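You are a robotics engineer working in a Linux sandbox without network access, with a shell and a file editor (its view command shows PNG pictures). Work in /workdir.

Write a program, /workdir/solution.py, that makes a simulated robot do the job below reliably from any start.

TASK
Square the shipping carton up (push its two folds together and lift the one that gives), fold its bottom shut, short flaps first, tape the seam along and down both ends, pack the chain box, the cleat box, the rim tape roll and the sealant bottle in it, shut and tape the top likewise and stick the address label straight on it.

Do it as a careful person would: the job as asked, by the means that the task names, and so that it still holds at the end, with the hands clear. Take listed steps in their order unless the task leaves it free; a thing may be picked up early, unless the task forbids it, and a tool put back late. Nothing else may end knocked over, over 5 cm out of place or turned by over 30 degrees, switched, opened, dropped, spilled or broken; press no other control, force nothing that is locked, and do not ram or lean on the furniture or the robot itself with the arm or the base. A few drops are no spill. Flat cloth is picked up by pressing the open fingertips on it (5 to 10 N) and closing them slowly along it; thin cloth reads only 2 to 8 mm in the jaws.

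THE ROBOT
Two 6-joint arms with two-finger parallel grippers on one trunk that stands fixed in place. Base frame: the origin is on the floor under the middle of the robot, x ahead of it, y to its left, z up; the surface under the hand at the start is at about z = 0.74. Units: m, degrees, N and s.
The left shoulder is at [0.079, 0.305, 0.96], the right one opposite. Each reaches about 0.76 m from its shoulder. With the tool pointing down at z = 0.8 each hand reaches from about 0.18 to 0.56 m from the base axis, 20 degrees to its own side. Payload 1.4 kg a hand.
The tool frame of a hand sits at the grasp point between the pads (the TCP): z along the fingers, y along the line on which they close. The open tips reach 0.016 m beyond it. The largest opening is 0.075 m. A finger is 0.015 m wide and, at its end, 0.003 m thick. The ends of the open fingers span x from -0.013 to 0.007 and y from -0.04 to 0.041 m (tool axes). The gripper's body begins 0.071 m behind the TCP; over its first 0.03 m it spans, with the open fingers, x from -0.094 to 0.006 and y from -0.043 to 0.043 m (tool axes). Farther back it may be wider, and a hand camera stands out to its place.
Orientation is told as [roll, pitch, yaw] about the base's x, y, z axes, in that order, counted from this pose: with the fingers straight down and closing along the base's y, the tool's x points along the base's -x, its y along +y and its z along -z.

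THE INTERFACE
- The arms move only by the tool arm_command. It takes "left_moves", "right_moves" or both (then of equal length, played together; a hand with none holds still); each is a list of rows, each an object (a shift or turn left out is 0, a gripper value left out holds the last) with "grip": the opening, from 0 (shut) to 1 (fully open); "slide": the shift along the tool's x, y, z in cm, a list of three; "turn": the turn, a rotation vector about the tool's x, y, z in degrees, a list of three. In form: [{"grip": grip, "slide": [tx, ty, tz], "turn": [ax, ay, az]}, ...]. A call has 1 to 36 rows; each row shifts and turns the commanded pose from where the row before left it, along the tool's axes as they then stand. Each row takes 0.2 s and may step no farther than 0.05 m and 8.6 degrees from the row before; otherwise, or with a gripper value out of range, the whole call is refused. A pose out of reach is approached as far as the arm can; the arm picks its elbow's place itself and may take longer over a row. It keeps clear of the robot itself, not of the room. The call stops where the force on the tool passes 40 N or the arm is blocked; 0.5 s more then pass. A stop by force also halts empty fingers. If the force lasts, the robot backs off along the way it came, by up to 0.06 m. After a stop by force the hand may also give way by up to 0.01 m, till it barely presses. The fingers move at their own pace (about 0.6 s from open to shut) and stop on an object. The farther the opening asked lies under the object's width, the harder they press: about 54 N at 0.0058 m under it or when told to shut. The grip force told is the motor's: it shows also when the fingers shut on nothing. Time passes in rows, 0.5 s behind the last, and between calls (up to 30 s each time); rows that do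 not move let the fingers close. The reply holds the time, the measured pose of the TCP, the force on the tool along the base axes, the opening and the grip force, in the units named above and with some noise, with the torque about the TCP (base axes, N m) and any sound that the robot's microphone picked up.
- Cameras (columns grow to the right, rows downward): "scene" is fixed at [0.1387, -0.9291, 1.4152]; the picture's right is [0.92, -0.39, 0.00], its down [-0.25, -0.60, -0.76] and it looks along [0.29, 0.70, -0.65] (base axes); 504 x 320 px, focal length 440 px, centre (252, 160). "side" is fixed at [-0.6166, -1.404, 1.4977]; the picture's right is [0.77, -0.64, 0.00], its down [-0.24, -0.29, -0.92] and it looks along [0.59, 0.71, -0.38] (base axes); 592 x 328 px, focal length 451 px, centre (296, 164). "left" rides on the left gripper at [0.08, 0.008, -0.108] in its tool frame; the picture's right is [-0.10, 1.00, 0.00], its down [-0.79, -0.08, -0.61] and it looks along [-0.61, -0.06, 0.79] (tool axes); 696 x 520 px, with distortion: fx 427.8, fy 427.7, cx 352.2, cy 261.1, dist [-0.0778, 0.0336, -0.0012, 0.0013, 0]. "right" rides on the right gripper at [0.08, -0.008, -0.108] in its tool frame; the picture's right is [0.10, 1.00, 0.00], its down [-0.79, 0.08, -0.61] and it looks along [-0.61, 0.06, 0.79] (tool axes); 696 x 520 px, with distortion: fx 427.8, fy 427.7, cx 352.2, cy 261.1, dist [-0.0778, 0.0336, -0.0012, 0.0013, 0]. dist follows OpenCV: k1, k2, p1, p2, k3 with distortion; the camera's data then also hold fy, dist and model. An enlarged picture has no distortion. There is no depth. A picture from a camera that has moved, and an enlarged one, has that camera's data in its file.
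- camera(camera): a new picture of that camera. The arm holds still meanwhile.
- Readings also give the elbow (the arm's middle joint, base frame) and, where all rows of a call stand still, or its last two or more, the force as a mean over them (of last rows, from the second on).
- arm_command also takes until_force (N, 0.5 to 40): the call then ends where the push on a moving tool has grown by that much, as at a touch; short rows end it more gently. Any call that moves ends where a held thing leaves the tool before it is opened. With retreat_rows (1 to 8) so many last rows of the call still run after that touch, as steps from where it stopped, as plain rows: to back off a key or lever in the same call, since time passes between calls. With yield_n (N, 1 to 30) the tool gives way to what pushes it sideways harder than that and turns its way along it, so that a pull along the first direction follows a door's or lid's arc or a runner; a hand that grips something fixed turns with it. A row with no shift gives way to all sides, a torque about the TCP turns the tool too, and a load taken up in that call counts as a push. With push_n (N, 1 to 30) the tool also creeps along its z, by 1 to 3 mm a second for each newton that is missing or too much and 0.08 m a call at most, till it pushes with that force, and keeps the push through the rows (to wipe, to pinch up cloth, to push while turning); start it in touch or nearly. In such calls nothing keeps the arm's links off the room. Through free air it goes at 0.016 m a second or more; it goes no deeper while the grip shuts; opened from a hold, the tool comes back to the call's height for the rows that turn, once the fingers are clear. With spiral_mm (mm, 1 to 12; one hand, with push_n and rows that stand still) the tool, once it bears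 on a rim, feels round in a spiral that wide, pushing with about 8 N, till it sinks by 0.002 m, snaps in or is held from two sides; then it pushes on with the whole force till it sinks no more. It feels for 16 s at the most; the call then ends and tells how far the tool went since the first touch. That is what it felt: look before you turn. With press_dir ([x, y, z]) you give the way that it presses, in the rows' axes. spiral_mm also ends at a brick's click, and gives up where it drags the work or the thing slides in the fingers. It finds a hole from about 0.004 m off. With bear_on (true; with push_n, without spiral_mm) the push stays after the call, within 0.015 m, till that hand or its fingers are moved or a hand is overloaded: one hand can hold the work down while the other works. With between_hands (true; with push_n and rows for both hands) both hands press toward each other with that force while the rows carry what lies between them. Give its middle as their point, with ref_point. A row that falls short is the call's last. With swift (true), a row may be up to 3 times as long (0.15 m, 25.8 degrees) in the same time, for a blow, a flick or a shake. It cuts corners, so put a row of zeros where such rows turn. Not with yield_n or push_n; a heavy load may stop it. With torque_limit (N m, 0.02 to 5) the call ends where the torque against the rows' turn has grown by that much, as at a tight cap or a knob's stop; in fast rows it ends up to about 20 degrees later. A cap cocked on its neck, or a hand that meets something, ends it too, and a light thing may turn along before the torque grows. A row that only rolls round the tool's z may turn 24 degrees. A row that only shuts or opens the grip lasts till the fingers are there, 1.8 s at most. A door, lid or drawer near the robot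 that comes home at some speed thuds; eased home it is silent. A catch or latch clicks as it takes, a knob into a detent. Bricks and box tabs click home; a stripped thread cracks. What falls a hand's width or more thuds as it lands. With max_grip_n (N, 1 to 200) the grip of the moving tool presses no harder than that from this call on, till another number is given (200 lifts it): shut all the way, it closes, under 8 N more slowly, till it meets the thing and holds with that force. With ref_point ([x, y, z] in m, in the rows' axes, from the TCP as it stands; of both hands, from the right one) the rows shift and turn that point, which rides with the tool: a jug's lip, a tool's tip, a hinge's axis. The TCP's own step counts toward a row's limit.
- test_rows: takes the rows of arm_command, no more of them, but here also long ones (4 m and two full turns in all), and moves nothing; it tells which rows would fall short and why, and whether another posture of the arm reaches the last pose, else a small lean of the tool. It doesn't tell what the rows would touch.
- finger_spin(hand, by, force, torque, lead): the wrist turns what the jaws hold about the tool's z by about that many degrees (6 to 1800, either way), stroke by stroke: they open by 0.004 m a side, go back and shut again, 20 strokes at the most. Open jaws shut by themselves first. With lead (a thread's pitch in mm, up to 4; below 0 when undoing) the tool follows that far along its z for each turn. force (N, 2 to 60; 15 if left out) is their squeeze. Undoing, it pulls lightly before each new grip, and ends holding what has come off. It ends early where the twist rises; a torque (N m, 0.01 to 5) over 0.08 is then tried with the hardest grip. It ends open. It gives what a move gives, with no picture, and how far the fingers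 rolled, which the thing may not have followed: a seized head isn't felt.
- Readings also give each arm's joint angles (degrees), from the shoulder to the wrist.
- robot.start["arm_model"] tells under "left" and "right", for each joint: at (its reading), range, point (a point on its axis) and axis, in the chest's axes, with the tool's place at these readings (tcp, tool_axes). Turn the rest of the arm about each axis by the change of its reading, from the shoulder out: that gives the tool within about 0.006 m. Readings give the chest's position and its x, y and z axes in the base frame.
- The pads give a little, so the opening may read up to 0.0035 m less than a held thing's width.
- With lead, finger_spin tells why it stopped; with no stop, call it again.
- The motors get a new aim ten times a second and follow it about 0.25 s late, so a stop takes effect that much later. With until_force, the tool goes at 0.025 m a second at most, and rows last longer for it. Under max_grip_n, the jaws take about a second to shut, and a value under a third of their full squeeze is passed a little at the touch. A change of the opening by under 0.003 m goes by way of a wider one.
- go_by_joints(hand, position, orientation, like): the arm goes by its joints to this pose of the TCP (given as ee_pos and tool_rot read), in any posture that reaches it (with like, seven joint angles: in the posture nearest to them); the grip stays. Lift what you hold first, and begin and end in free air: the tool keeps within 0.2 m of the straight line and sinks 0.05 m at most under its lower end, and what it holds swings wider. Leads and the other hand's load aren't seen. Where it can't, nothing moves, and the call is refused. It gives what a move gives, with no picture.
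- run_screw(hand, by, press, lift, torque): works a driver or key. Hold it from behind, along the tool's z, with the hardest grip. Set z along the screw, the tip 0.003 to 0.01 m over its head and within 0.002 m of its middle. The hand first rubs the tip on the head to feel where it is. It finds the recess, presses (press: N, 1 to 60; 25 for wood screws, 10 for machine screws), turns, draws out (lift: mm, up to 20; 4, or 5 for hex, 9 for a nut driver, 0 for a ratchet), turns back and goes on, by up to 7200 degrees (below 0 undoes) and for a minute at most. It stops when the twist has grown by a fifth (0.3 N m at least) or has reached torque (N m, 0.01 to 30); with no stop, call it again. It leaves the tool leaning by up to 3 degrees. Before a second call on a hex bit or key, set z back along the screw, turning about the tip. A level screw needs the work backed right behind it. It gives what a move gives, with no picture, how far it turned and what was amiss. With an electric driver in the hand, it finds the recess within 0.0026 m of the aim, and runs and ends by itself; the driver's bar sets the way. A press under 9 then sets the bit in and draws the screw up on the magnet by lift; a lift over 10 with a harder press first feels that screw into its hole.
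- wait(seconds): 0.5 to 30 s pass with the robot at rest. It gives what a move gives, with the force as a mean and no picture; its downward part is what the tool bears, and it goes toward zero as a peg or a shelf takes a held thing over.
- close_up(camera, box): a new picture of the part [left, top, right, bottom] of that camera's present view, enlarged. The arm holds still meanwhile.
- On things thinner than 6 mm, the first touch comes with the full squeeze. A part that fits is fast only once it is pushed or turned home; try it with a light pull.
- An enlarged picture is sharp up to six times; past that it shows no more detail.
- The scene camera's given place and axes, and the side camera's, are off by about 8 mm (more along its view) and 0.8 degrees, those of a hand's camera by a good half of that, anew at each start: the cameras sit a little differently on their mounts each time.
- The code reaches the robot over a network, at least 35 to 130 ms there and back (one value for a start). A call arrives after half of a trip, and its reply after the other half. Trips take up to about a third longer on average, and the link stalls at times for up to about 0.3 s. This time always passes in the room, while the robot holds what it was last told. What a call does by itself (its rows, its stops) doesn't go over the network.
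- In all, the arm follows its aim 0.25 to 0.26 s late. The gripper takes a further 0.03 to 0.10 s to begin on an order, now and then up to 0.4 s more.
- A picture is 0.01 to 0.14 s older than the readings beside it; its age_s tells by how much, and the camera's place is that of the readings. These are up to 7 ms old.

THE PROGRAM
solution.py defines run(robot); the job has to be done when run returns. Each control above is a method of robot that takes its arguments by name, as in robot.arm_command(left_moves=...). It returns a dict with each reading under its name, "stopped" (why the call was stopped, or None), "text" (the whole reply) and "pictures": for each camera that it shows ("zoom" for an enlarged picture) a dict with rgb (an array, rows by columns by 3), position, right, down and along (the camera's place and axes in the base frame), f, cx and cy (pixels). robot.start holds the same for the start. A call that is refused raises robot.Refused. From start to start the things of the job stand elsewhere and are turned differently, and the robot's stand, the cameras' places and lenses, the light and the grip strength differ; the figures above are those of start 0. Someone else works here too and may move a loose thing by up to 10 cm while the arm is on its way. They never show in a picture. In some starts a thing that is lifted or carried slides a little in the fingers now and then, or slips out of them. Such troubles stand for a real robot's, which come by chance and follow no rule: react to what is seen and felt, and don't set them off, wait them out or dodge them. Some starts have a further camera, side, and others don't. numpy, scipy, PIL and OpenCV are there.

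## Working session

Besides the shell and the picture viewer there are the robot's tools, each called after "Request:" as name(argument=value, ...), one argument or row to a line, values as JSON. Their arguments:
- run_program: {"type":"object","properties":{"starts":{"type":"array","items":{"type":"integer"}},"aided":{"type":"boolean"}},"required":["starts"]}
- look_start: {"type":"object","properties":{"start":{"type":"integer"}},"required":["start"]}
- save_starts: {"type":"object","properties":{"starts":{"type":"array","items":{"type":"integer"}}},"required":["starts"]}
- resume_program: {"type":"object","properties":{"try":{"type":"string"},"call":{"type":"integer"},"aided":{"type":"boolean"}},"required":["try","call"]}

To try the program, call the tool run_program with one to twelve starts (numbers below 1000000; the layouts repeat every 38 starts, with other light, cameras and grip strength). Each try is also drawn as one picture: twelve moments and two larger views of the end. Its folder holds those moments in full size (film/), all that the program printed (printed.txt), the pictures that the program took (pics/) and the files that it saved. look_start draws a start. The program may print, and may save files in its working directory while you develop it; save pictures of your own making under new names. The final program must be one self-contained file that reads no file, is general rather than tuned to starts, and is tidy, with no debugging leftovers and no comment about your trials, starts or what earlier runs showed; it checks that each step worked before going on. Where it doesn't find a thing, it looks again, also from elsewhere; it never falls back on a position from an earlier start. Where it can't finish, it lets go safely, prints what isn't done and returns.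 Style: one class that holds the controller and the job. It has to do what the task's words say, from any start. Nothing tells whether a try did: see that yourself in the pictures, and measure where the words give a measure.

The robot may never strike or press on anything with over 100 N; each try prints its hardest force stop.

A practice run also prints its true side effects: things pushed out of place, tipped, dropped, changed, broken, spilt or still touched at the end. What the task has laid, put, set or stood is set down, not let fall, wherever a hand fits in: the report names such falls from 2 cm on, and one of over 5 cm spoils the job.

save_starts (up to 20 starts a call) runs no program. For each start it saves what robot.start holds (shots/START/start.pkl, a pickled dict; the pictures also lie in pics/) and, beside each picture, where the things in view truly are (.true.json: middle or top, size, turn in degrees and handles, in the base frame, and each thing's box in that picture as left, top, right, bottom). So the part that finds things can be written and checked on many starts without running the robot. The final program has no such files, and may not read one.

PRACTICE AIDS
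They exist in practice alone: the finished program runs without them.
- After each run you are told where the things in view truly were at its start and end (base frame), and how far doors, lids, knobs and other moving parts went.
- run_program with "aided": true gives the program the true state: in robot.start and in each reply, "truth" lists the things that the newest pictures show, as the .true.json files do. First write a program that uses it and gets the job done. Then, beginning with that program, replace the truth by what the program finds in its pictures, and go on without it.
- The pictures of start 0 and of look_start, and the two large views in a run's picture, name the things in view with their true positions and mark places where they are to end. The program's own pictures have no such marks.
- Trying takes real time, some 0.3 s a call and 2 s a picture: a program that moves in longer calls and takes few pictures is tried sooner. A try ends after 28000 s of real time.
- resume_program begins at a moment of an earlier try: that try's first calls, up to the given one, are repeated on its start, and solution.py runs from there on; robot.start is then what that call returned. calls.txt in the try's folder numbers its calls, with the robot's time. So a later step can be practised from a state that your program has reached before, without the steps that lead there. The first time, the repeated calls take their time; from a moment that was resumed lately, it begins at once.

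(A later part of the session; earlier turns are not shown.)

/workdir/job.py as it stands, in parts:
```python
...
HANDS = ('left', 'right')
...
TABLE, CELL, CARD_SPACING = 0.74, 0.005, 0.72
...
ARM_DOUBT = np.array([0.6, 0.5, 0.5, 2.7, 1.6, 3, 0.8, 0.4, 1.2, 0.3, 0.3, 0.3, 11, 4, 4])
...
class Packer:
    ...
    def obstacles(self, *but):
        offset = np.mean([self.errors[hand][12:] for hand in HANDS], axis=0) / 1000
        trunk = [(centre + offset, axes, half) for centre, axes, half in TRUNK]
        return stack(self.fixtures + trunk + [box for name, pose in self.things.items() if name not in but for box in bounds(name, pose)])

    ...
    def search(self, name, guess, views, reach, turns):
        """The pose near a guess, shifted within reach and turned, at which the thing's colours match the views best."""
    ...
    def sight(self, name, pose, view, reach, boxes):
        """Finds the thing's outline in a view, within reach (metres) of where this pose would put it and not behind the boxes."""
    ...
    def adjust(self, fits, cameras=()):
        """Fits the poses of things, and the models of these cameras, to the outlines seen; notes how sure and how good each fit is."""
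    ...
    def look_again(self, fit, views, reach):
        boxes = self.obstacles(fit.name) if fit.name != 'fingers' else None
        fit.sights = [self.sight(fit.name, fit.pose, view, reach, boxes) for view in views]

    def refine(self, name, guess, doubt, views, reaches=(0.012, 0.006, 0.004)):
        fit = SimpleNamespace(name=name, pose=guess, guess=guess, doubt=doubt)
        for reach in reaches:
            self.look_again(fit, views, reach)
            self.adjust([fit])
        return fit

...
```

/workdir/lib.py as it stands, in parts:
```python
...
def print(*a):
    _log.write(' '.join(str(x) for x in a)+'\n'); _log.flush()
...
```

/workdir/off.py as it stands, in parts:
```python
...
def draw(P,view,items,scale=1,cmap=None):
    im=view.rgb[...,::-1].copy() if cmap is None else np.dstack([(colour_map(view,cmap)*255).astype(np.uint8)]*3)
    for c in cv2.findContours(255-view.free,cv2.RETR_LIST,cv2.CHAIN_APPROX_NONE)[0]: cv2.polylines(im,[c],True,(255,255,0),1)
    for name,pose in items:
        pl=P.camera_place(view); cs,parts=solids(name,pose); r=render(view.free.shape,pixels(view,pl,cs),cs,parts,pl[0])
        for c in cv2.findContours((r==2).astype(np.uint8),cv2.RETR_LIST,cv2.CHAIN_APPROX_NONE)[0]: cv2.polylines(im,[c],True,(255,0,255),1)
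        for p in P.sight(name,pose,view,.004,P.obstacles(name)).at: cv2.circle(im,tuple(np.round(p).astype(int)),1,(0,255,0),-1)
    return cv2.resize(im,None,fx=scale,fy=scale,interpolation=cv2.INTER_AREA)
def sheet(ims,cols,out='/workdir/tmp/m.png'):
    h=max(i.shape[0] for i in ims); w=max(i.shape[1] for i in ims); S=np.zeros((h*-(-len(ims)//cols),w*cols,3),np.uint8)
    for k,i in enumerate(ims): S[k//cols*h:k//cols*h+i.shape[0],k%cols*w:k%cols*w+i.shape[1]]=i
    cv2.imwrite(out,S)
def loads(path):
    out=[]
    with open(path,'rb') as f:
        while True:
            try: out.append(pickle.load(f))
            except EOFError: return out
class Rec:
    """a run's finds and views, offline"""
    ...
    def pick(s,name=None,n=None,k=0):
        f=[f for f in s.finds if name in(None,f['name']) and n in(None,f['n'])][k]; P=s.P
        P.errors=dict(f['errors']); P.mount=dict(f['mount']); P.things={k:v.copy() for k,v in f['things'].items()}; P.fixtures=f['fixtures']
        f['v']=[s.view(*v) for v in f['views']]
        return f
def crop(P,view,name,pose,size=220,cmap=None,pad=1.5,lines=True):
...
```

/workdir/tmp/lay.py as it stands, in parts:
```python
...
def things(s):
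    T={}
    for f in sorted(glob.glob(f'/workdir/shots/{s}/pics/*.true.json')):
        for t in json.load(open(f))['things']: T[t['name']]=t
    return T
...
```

```bash
cd /workdir && cat off.py; cat tmp/surv.py; ls runs/079_start126/pics | grep png | sort -n | head -12 | tr '\n' ' '
```

```text
"""offline helpers"""
import sys,pickle,time,json,glob; sys.path.insert(0,'/workdir'); sys.path.insert(0,'/workdir/tmp')
from job import *
from lay import things
np.set_printoptions(precision=4,suppress=True,linewidth=200)
def fake(start): return Packer(SimpleNamespace(start=start))
def draw(P,view,items,scale=1,cmap=None):
    im=view.rgb[...,::-1].copy() if cmap is None else np.dstack([(colour_map(view,cmap)*255).astype(np.uint8)]*3)
    for c in cv2.findContours(255-view.free,cv2.RETR_LIST,cv2.CHAIN_APPROX_NONE)[0]: cv2.polylines(im,[c],True,(255,255,0),1)
    for name,pose in items:
        pl=P.camera_place(view); cs,parts=solids(name,pose); r=render(view.free.shape,pixels(view,pl,cs),cs,parts,pl[0])
        for c in cv2.findContours((r==2).astype(np.uint8),cv2.RETR_LIST,cv2.CHAIN_APPROX_NONE)[0]: cv2.polylines(im,[c],True,(255,0,255),1)
        for p in P.sight(name,pose,view,.004,P.obstacles(name)).at: cv2.circle(im,tuple(np.round(p).astype(int)),1,(0,255,0),-1)
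    return cv2.resize(im,None,fx=scale,fy=scale,interpolation=cv2.INTER_AREA)
def sheet(ims,cols,out='/workdir/tmp/m.png'):
    h=max(i.shape[0] for i in ims); w=max(i.shape[1] for i in ims); S=np.zeros((h*-(-len(ims)//cols),w*cols,3),np.uint8)
    for k,i in enumerate(ims): S[k//cols*h:k//cols*h+i.shape[0],k%cols*w:k%cols*w+i.shape[1]]=i
    cv2.imwrite(out,S)
def loads(path):
    out=[]
    with open(path,'rb') as f:
        while True:
            try: out.append(pickle.load(f))
            except EOFError: return out
class Rec:
    """a run's finds and views, offline"""
    def __init__(s,run):
        s.d=f'/workdir/runs/{run}'; s.finds=loads(s.d+'/finds.pkl'); s.metas=loads(s.d+'/views.pkl'); st=int(run.split('start')[1])
        try: s.start=pickle.load(open(s.d+'/start.pkl','rb'))
        except FileNotFoundError: s.start=pickle.load(open(f'/workdir/shots/{st}/start.pkl','rb'))
        s.P=fake(s.start); files=sorted(glob.glob(f'{s.d}/pics/*.png'),key=lambda f:int(f.split('/')[-1].split('_')[0])); files=[f for f in files if '/000_' not in f]
        s.metas=[m for k,m in enumerate(s.metas) if sum(o[0]==m[0] for o in s.metas)==1]; s.files=files
    def view(s,n,cam):
        P=s.P
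        if n==0: P.reading=s.start; return P.view_of(cam,s.start['pictures'][cam])
        k=[k for k,m in enumerate(s.metas) if m[0]==n and m[1]==cam][0]; _,_,meta,P.reading=s.metas[k]
        f=sorted(glob.glob(f'{s.d}/pics/*.png'),key=lambda f:int(f.split('/')[-1].split('_')[0]))[k-len(s.metas)]
        return P.view_of(cam,dict(meta,rgb=cv2.imread(f)[...,::-1].copy()))
    def pick(s,name=None,n=None,k=0):
        f=[f for f in s.finds if name in(None,f['name']) and n in(None,f['n'])][k]; P=s.P
        P.errors=dict(f['errors']); P.mount=dict(f['mount']); P.things={k:v.copy() for k,v in f['things'].items()}; P.fixtures=f['fixtures']
        f['v']=[s.view(*v) for v in f['views']]
        return f
def crop(P,view,name,pose,size=220,cmap=None,pad=1.5,lines=True):
    pl=P.camera_place(view); cs,parts=solids(name,pose); sp=pixels(view,pl,cs); H,W=view.free.shape
    c=(sp.max(0)+sp.min(0))/2; half=max(np.ptp(sp,axis=0).max()/2*pad,12)
    if not(0<c[0]<W and 0<c[1]<H): return None
    k=size/2/half; M=np.array([[k,0,size/2-k*c[0]],[0,k,size/2-k*c[1]]])
    src=view.rgb[...,::-1].copy() if cmap is None else np.dstack([(colour_map(view,cmap)*255).astype(np.uint8)]*3)
    im=cv2.warpAffine(src,M,(size,size),flags=cv2.INTER_LINEAR); T=lambda p:p@M[:,:2].T+M[:,2]
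    if lines:
        r=render((size,size),T(sp),cs,parts,pl[0])
        for q in cv2.findContours((r==2).astype(np.uint8),cv2.RETR_LIST,cv2.CHAIN_APPROX_NONE)[0]: cv2.polylines(im,[q],True,(255,0,255),1)
        s=P.sight(name,pose,view,.004,P.obstacles(name))
        for p in (T(s.at) if len(s.at) else []): cv2.circle(im,tuple(np.round(p).astype(int)),1,(0,255,0),-1)
        cv2.putText(im,'%d/%d'%(len(s.at),s.visible),(2,12),0,.45,(0,255,255),1)
    return im
def tpose(f,name):
    t=f['truth'][{'tape gun':'red tape gun'}.get(name,name)]; return np.r_[t['centre'],t['yaw'],0,0]
from off import *
import job
def survey(run):
    R=Rec(run); P=R.P; f=R.finds[0]; T=f['truth']; P.mount=dict(f['mount']); P.errors={c:np.zeros(15) for c in R.start['pictures']}; P.things={}
    views=[R.view(0,c) for c in R.start['pictures']]+[R.view(*v) for v in f['views'] if v[0]]
    flat=P.search('flat carton',np.array([0.45,-0.2,TABLE,-90,0,0,2]),views[:len(P.errors)],0.25,range(-60,61,6)); t=time.process_time()
    fit=P.calibrate(flat,views); P.things['flat carton']=fit.pose; corners=solids('flat carton',flat)[0][::3]
    card=np.array([corners[:,0].max(),flat[1]-0.05,TABLE,0,-60,0])
    guesses={'card':(card+np.r_[0.04,np.zeros(5)],0.2,0),'tape gun':([0.48,flat[1]-0.4,TABLE+0.029,0,0,0],0.2,180),'address label':([0.55,flat[1]+0.3,TABLE+0.075,-90,0,0],0.22,60),**{n:([0.45,flat[1]+0.3,TABLE+h[2],0,0,0],0.26,90) for n,(h,_,_) in GOODS.items()}}
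    def errs():
        off=(P.things['flat carton'][:3]-T['shipping carton']['centre'])*[1,1,0]; out='%s '%mm(off[:2])
        for k,p in P.things.items():
            if k in('card','flat carton'): continue
            tp=tpose(f,k); out+=' %s %s%.0f'%(k[:4],mm(p[:3]-tp[:3]-off),wrap(p[3]-tp[3]) if k not in ROUND else 0)
        return out.replace(', ',' ')+' card %s'%(mm(P.things['card'][:2]-off[:2]) if 'card' in P.things else None)
    ref=P.refine; fits=[]
    P.refine=lambda *a:(fits.append(ref(*a)),fits[-1])[1]
    s='%s calib %.2f (%.0fs)'%(run,fit.share,time.process_time()-t)
    for name,(g,reach,swing) in guesses.items():
        fits.clear(); ok=P.find(name,views,[np.array(g)],reach,swing); s+=' '+('' if ok else 'MISSED ')+name[:4]+' '+'/'.join('%.0f'%(100*x.share) for x in fits)
    print(s,'(%.0fs)'%(time.process_time()-t)); print('   ',errs()); P.recalibrate(views); print('   ',errs(),'(%.0fs)'%(time.process_time()-t)); return R,views,f
mm=lambda v:np.round(np.asarray(v)*1000).astype(int).tolist()
if __name__=='__main__':
    for run in sys.argv[1:]: survey(run)
000_left.png 000_right.png 000_scene.png 000_side.png 005_right.png 008_right.png 012_right.png 015_right.png 018_right.png 021_right.png 024_right.png 027_zoom.png 
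```

```bash
cd /workdir && cat > tmp/c2.py <<'EOF'
from off import *
R=Rec('079_start126'); P=R.P; print(len(R.metas),len(R.files))
f=R.pick('card',38); print({k:np.round(v*1000,1) for k,v in f['mount'].items()}); 
for c,e in f['errors'].items(): print(c,np.round(e,1))
V=f['v']; flat=P.things['flat carton']
ims=[]
for v in V:
    s=P.sight('flat carton',flat,v,.004,P.obstacles('flat carton'))
    im=draw(P,v,[('flat carton',flat)],300/v.rgb.shape[1]); cv2.putText(im,'%s %d %d/%d'%(v.camera,getattr(v,'n',0),len(s.at),s.visible),(2,12),0,.45,(0,255,255),1); ims.append(im)
sheet(ims,5)
EOF
./py tmp/c2.py
```

```text
206 206
{'left': array([3.5, 3.2, 0.4]), 'right': array([  3.3,  -1.3, -10.8])}
left [  2.5   1.9  -0.9  -2.9   4.5  -0.7  -0.8  -0.1   0.5   0.2  -0.3   0.1 -16.4 -12.4  -9.2]
right [ 0.6  0.1  0.9  2.1  0.1 -0.4  2.8 -0.2 -1.7 -0.  -0.6  0.1 11.1 10.5  0.9]
scene [ 0.   0.   0.   0.   0.   0.  -2.7  1.2  1.3  0.   0.7  0.8  0.   0.   0. ]
side [ 0.   0.   0.   0.   0.   0.   7.7  9.9  3.9 -0.2 -0.2  0.8  0.   0.   0. ]
```

View /workdir/tmp/m.png

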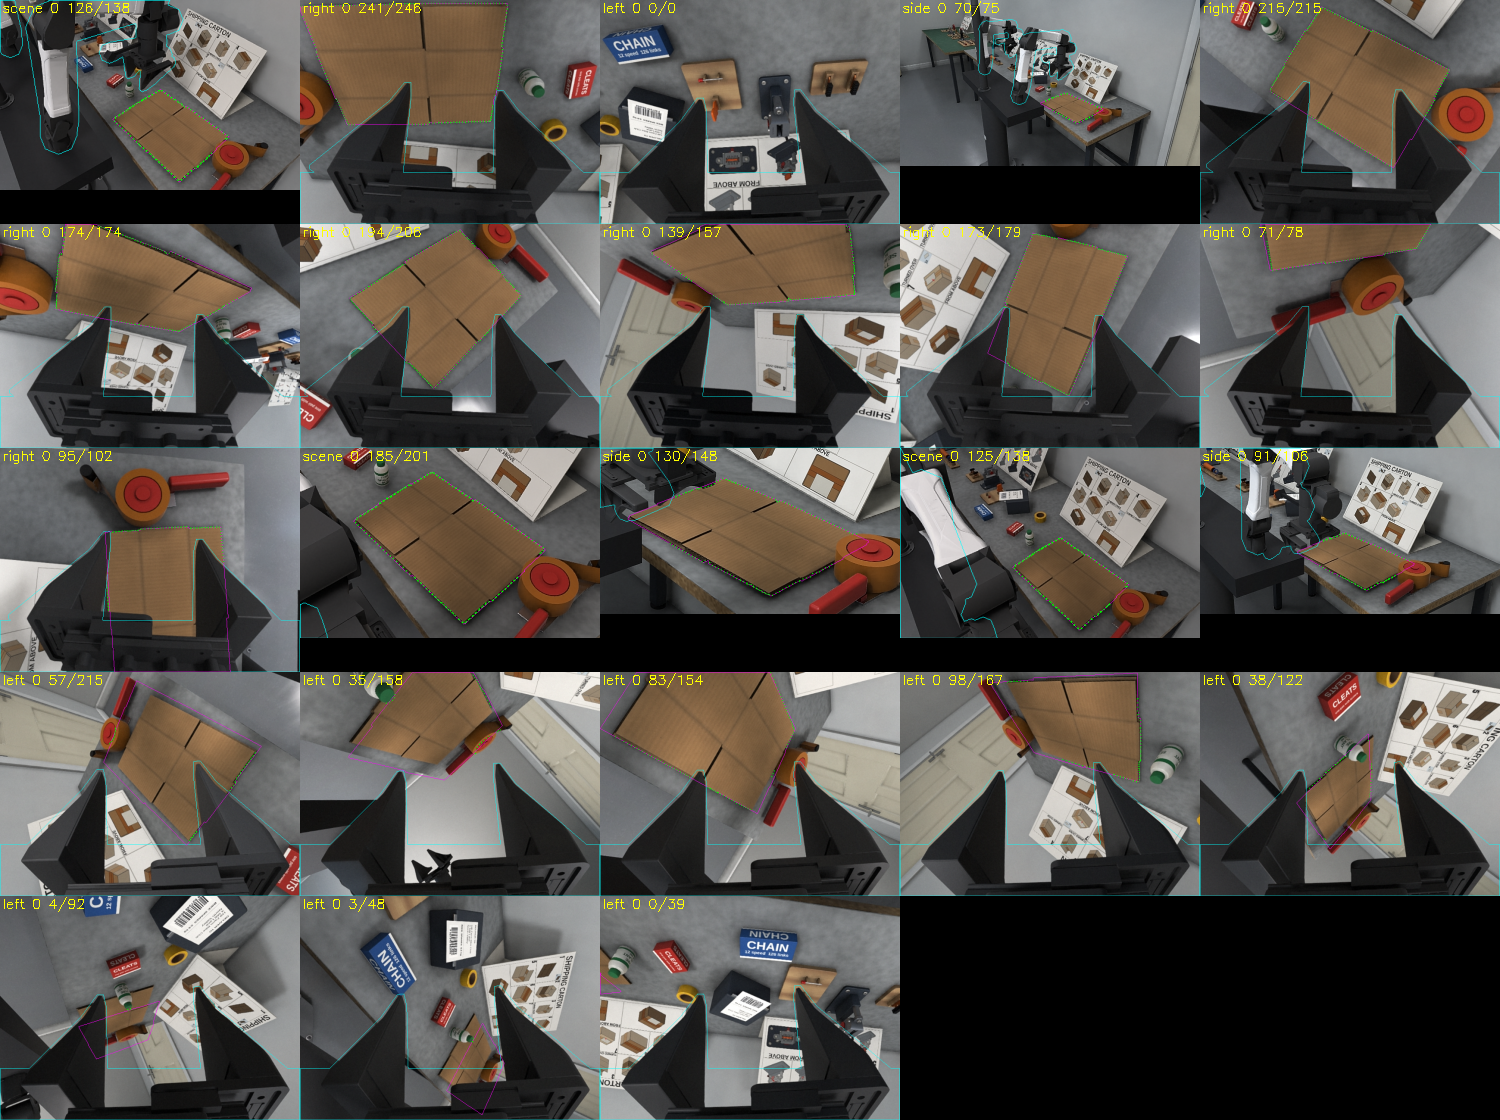

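```bash
cd /workdir && cat > tmp/c3.py <<'EOF'
from off import *
for run in sorted(glob.glob('runs/07[89]_start*')):
    f=loads(run+'/finds.pkl')[0]; print(run[5:],*[np.round(v*1000).astype(int) for v in f['mount'].values()],end='; ')
print()
R=Rec('079_start126'); P=R.P
for n in (38,97):
    f=R.pick('card',n); V=f['v']; P.errors={c:np.zeros(15) for c in R.start['pictures']}; P.things={}
    pose=P.search('flat carton',np.array([0.45,-0.2,TABLE,-90,0,0,2]),V[:4],0.25,range(-60,61,6)); print(pose)
    for v in V:
        if v.camera!='left': continue
        out=[]
        for reach,sw in ((.06,10),(.12,14)):
            own=P.search('flat carton',pose,[v],reach,range(-sw,sw+1,2)); o=P.refine('flat carton',own,np.array([0.02,0.02,0.01,3,3,3,0]),[v],(0.02,0.012,0.006,0.003))
            out.append('%s -> %s %.2f/%d'%(np.round((own-pose)[[0,1,3]]*[1000,1000,1]),np.round((o.pose-pose)[:6]*[1000,1000,1000,1,1,1]),o.share,o.visible))
        print(*out,sep=' | ')
EOF
./py tmp/c3.py; sed -n '/^    def search(/,/^    def search_card/p' job.py
```

```text
078_start100 [-3 -1  0] [ 0 -1  1]; 078_start101 [ 1 -4 -1] [-1 -5  5]; 078_start102 [-3 -3  5] [-3 10  0]; 078_start103 [4 1 0] [ 5  0 -2]; 078_start104 [-4  0  6] [-2  4  5]; 078_start105 [-2  2 -4] [ 2 -2  0]; 078_start106 [-4 -4  1] [-4  0  0]; 078_start108 [-3  3  7] [-1 -1  3]; 078_start119 [ 1 -3  2] [0 3 3]; 078_start94 [-5  7  9] [ 1 -2  3]; 078_start95 [-5 -4  3] [-4  5  6]; 078_start97 [-6  1  1] [-2 -2  2]; 079_start114 [ 9  7 -9] [ 0  3 -1]; 079_start118 [-1 -4 -6] [-1  0  2]; 079_start126 [3 3 0] [  3  -1 -11]; 079_start128 [ 0 -3  0] [-12   3  13]; 079_start129 [1 3 4] [-4  2  2]; 079_start130 [-7 -3  7] [-4 -7  2]; 079_start137 [ 3 -4 -9] [-5 -1  9]; 079_start147 [ 2 -2 -1] [3 0 0]; 079_start148 [ 0  2 -4] [ 0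 -2 -9]; 079_start149 [ 2  2 -7] [-1  5  0]; 079_start150 [0 1 3] [ 2 -1 -4]; 079_start151 [ 3 -1 -4] [-4 -2  1]; 
[  0.4274  -0.3018   0.74   -84.       0.       0.       2.    ]
[57. 57.  8.] -> [57. 57.  0.  8.  0.  0.] 0.00/0 | [102. 102.  -4.] -> [102. 100.   1.  -4.   0.   0.] 0.08/13
[-23.  23.   0.] -> [-10.  18.   2.   2.  -1.  -1.] 0.27/211 | [-23.  23.   0.] -> [-10.  18.   2.   2.  -1.  -1.] 0.27/211
[ 0. 34. -2.] -> [-13.  25.  -5.  -1.  -1.   2.] 0.31/123 | [ 0. 34. -2.] -> [-13.  25.  -5.  -1.  -1.   2.] 0.31/123
[ 0. 57. -6.] -> [ 2. 56. -0.  1.  4. -0.] 0.65/92 | [ 0. 57. -6.] -> [ 2. 56. -0.  1.  4. -0.] 0.65/92
[-23.  34.   4.] -> [-23.  42.   4.   2.  -2.  -2.] 0.60/187 | [-23.  34.   4.] -> [-23.  42.   4.   2.  -2.  -2.] 0.60/187
[11. 45. -6.] -> [ 5. 40. -0. -2. -2. -1.] 0.35/81 | [11. 45. -6.] -> [ 5. 40. -0. -2. -2. -1.] 0.35/81
[-57.  57.   6.] -> [-54.  60.  -0.   3.   1.  -0.] 0.35/82 | [-57.  79.   6.] -> [-55.  83.   1.   5.  -1.  -3.] 0.49/72
[-57.  57.   4.] -> [-54.  56.   1.   0.   3.   0.] 0.37/49 | [-57. 113.   2.] -> [-53. 117.   2.   0.   0.  -3.] 0.75/67
[-45.  57.  10.] -> [-51.  67.  -3.   8.   4.  -3.] 0.49/51 | [-79. 102. -12.] -> [-76.  99.   2.  -9.  -3.   0.] 0.52/67
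[  0.4274  -0.3018   0.74   -84.       0.       0.       2.    ]
[57. 57.  8.] -> [57. 57.  0.  8.  0.  0.] 0.00/0 | [102. 102.  -4.] -> [102. 100.   1.  -4.   0.   0.] 0.08/13
[-11.  23.   0.] -> [-7. -2. -1.  3.  1.  2.] 0.32/156 | [-11.  23.   0.] -> [-7. -2. -1.  3.  1.  2.] 0.32/156
[ 0. 34. -2.] -> [-9. 36.  6. -1. -3. -5.] 0.72/170 | [ 0. 34. -2.] -> [-9. 36.  6. -1. -3. -5.] 0.72/170
[11. 34.  0.] -> [ 9. 50. 17.  5. -0.  3.] 0.77/155 | [11. 34.  0.] -> [ 9. 50. 17.  5. -0.  3.] 0.77/155
[11. 34. -4.] -> [ 7. 45.  1.  1. -3. -2.] 0.56/121 | [11. 34. -4.] -> [ 7. 45.  1.  1. -3. -2.] 0.56/121
[ 0. 23. -4.] -> [ 4. 34.  1. -2.  2. -1.] 0.97/96 | [ 0. 23. -4.] -> [ 4. 34.  1. -2.  2. -1.] 0.97/96
[-57.  57.  -4.] -> [-54.  65.  -0.  -4.   2.  -1.] 0.77/71 | [-57.  57.  -4.] -> [-54.  65.  -0.  -4.   2.  -1.] 0.77/71
[-34. -34.  10.] -> [-33. -30.   4.   9.  -0.  -1.] 0.65/54 | [-34. -34.  10.] -> [-33. -30.   4.   9.  -0.  -1.] 0.65/54
[-57. -23.  -2.] -> [-51. -30.   5.  -0.  -1.  -7.] 0.88/57 | [-57. -23.  -2.] -> [-51. -30.   5.  -0.  -1.  -7.] 0.88/57
    def search(self, name, guess, views, reach, turns):
        """The pose near a guess, shifted within reach and turned, at which the thing's colours match the views best."""
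        corners = solids(name, guess)[0]
        size = np.linalg.norm(corners - guess[:3], axis=1).max()
        cell = max(size / 25, 0.003)
        height, half = (corners[:, 2].max() * 2 + corners[:, 2].min()) / 3, int((size * 1.5 + 0.02) / cell)
        steps = np.arange(-half - int(reach / cell), half + int(reach / cell) + 1) * cell
        plane = block(guess[0] + steps, guess[1] + steps, [height]).reshape(len(steps), -1, 3)
        scores, witnesses = np.zeros((len(turns), len(steps) - 2 * half, len(steps) - 2 * half)), 2
        shapes = [solids(name, np.r_[guess[:3], guess[3] + by, guess[4:]]) for by in turns]
        for view in views:
            place = self.camera_place(view)
            spots = pixels(view, place, plane)
            free = sample(view.free, spots) > 200
            seen = (sample(colour_map(view, SHAPES[name][0]), spots) - 0.3) * free
            witnesses = witnesses + cv2.blur(free.astype(np.float32), (half, half))[half:-half, half:-half]
            for score, (corners, parts) in zip(scores, shapes if free.any() else []):
                rays = corners - place[0]
                shadow = place[0] + rays * (height - place[0][2]) / np.minimum(rays[:, 2:], -0.02)
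                image = render((2 * half + 1,) * 2, (shadow - guess[:3])[:, 1::-1] / cell + half, corners, parts, place[0])
                inside = (image == 2).astype(np.float32)
                around = np.maximum(cv2.dilate(inside, np.ones((7, 7))), image == 1) - inside
                weights = inside / max(inside.sum(), 1) - 0.8 * around / max(around.sum(), 1)
                score += cv2.matchTemplate(seen.astype(np.float32), weights.astype(np.float32), cv2.TM_CCORR)
        k, i, j = np.unravel_index((scores / witnesses).argmax(), scores.shape)
        return np.r_[guess[0] + steps[i + half], guess[1] + steps[j + half], guess[2], guess[3] + turns[k], guess[4:]]

    def search_card(self, guess, views, reach):
```

```bash
cd /workdir && cat > tmp/c4.py <<'EOF'
from off import *
mm=lambda v:np.round(np.asarray(v)*1000).astype(int).tolist()
def calibrate(s,pose,views,rounds,doubt,reaches,thr):
    flat=SimpleNamespace(name='flat carton',pose=pose,guess=pose,doubt=np.array([0.05,0.05,0,10,0,0,0])); out=[]
    for reach in rounds:
        flat.sights=[]
        for view in views:
            own=s.search(flat.name,flat.pose,[view],reach,range(-12,13,3))
            own=s.refine(flat.name,own,np.array(doubt),[view],reaches)
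            flat.sights+=own.sights*bool(own.share>thr)
        s.adjust([flat],tuple(s.errors)); s.look_again(flat,views,0.005); s.adjust([flat],tuple(s.errors))
        s.look_again(flat,views,0.003)
        out.append('%.2f('%flat.share+' '.join('%.2f'%(sum(len(x.at) for x in flat.sights if x.view.camera==c)/max(1,sum(x.visible for x in flat.sights if x.view.camera==c))) for c in HANDS)+')')
    return flat,out
for run,k in [(a.split(':')[0],int(a.split(':')[1])) for a in sys.argv[1:]]:
    R=Rec(run); P=R.P; ns=sorted({f['n'] for f in R.finds if f['name']=='card' and len(f['views'])>15})
    f=R.pick('card',ns[k]); V=f['v']
    for doubt,reaches,thr in (([0.02,0.02,0.01,3,3,3,0],(0.02,0.012,0.006,0.003),.55),([0.03,0.03,0.02,6,6,6,0],(0.03,0.02,0.012,0.006,0.003),.55),([0.03,0.03,0.02,6,6,6,0],(0.03,0.03,0.02,0.012,0.006,0.003),.7)):
        P.errors={c:np.zeros(15) for c in R.start['pictures']}; P.things={}; t=time.process_time()
        pose=P.search('flat carton',np.array([0.45,-0.2,TABLE,-90,0,0,2]),V[:len(P.errors)],0.25,range(-60,61,6))
        fl,out=calibrate(P,pose,V,(.12,.06,.06),doubt,reaches,thr)
        print(run,k,*out,np.round(P.errors['left'][[0,1,2,3,4,5,12,13,14]],1),'%.0fs'%(time.process_time()-t),flush=True)
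EOF
(./py tmp/c4.py 079_start126:0 079_start128:0 > tmp/o1.txt 2>&1 & ./py tmp/c4.py 079_start126:1 079_start114:0 > tmp/o2.txt 2>&1; wait; cat tmp/o1.txt tmp/o2.txt)
```

```text
079_start126 0 0.79(0.77 0.95) 0.87(0.80 0.95) 0.87(0.79 0.95) [ -0.4   1.5   0.   -6.1  -2.6  -0.7 -14.1   1.1   8.2] 9s
079_start126 0 0.82(0.78 0.95) 0.87(0.79 0.95) 0.88(0.79 0.95) [ -0.4   1.5   0.1  -6.2  -2.6  -0.8 -13.5   1.    8.6] 9s
079_start126 0 0.79(0.77 0.95) 0.87(0.79 0.95) 0.87(0.79 0.95) [ -0.4   1.4   0.   -6.1  -2.6  -0.7 -13.8   1.2   7.8] 11s
079_start128 0 0.95(0.96 0.99) 0.95(0.96 1.00) 0.94(0.96 0.99) [ 0.3  0.7 -0.4  0.9  0.2  0.2 -1.7  1.9 -0.3] 12s
079_start128 0 0.95(0.96 1.00) 0.94(0.96 0.99) 0.94(0.96 0.99) [ 0.3  0.8 -0.4  0.9  0.2  0.2 -1.8  1.8 -0.1] 9s
079_start128 0 0.95(0.96 1.00) 0.94(0.96 0.99) 0.95(0.96 0.99) [ 0.3  0.8 -0.4  0.8  0.3  0.2 -1.5  1.9 -0.2] 9s
079_start126 1 0.87(0.89 0.96) 0.87(0.89 0.96) 0.88(0.89 0.96) [  0.1  -0.2  -0.2  -4.8  -2.6  -1.  -10.1   3.   -5.3] 9s
079_start126 1 0.87(0.89 0.96) 0.88(0.88 0.96) 0.88(0.89 0.96) [  0.   -0.2  -0.1  -4.8  -2.6  -1.1 -10.6   2.7  -5.2] 9s
079_start126 1 0.88(0.90 0.96) 0.88(0.89 0.96) 0.88(0.89 0.96) [  0.   -0.2  -0.1  -4.8  -2.6  -1.  -10.8   2.7  -5.3] 14s
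079_start114 0 0.93(0.96 0.98) 0.93(0.96 0.98) 0.93(0.96 0.98) [ 0.4  1.2  0.2 -1.2  2.1  2.3 -8.6 -0.8  8.8] 8s
079_start114 0 0.93(0.96 0.98) 0.93(0.96 0.98) 0.94(0.96 0.98) [ 0.4  1.2  0.2 -1.3  2.1  2.2 -8.4 -0.9  8.8] 8s
079_start114 0 0.93(0.96 0.98) 0.93(0.95 0.98) 0.94(0.96 0.98) [ 0.4  1.2  0.2 -1.3  2.1  2.3 -8.5 -0.8  8.9] 10s
```

```bash
cd /workdir && cat > tmp/c5.py <<'EOF'
from off import *
import job
sys.argv=sys.argv[:1]
from c4 import calibrate
R=Rec('079_start126'); P=R.P; A=R.pick('card',38)['v']; B=R.pick('card',97)['v']; V=A+B[4:]
base=job.ARM_DOUBT.copy()
for name,scale in (('base',{}),('mount mm',{6:5,7:5,8:8}),('mount deg',{9:1.5,10:1.5,11:1.5}),('base mm',{12:20,13:20,14:20}),('joints',{0:2,1:2,2:2,3:6,4:4,5:6})):
    job.ARM_DOUBT=base.copy()
    for k,v in scale.items(): job.ARM_DOUBT[k]=v
    P.errors={c:np.zeros(15) for c in R.start['pictures']}; P.things={}
    pose=P.search('flat carton',np.array([0.45,-0.2,TABLE,-90,0,0,2]),V[:4],0.25,range(-60,61,6))
    fl,out=calibrate(P,pose,V,(.12,.06),[0.03,0.03,0.02,6,6,6,0],(0.03,0.02,0.012,0.006,0.003),.55)
    print(name,*out,np.round(P.errors['left'],1),flush=True)
    if name=='base':
        ims=[]
        for v in V:
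            if v.camera=='left':
                im=crop(P,v,'flat carton',fl.pose,330,pad=1.1)
                if im is not None: ims.append(im)
        sheet(ims[:12],4)
EOF
./py tmp/c5.py
```

```text
base 0.86(0.83 0.96) 0.87(0.84 0.96) [ -0.2   0.8  -0.2  -5.5  -2.6  -0.7  -0.4   0.1   0.1   0.1   0.2  -0.1 -13.    2.7   1.9]
mount mm 0.86(0.84 0.96) 0.87(0.83 0.96) [ -0.2   0.7  -0.2  -5.5  -2.6  -0.7  -0.7   0.4   0.1   0.1   0.3   0.  -13.    2.9   1.6]
mount deg 0.86(0.83 0.96) 0.87(0.84 0.96) [ -0.2   0.8  -0.2  -5.6  -2.6  -0.9  -0.5   0.    0.    0.2   0.3  -0.2 -13.1   2.7   2.1]
base mm 0.86(0.83 0.96) 0.87(0.84 0.96) [ -0.2   0.8  -0.1  -5.7  -2.6  -0.8  -0.4   0.1  -0.1   0.1   0.2  -0.1 -13.    5.1   2.8]
joints 0.87(0.83 0.96) 0.87(0.84 0.96) [ -0.2   0.8  -0.2  -5.6  -2.6  -0.8  -0.4   0.1  -0.1   0.1   0.2  -0.1 -12.7   2.7   2.7]
```

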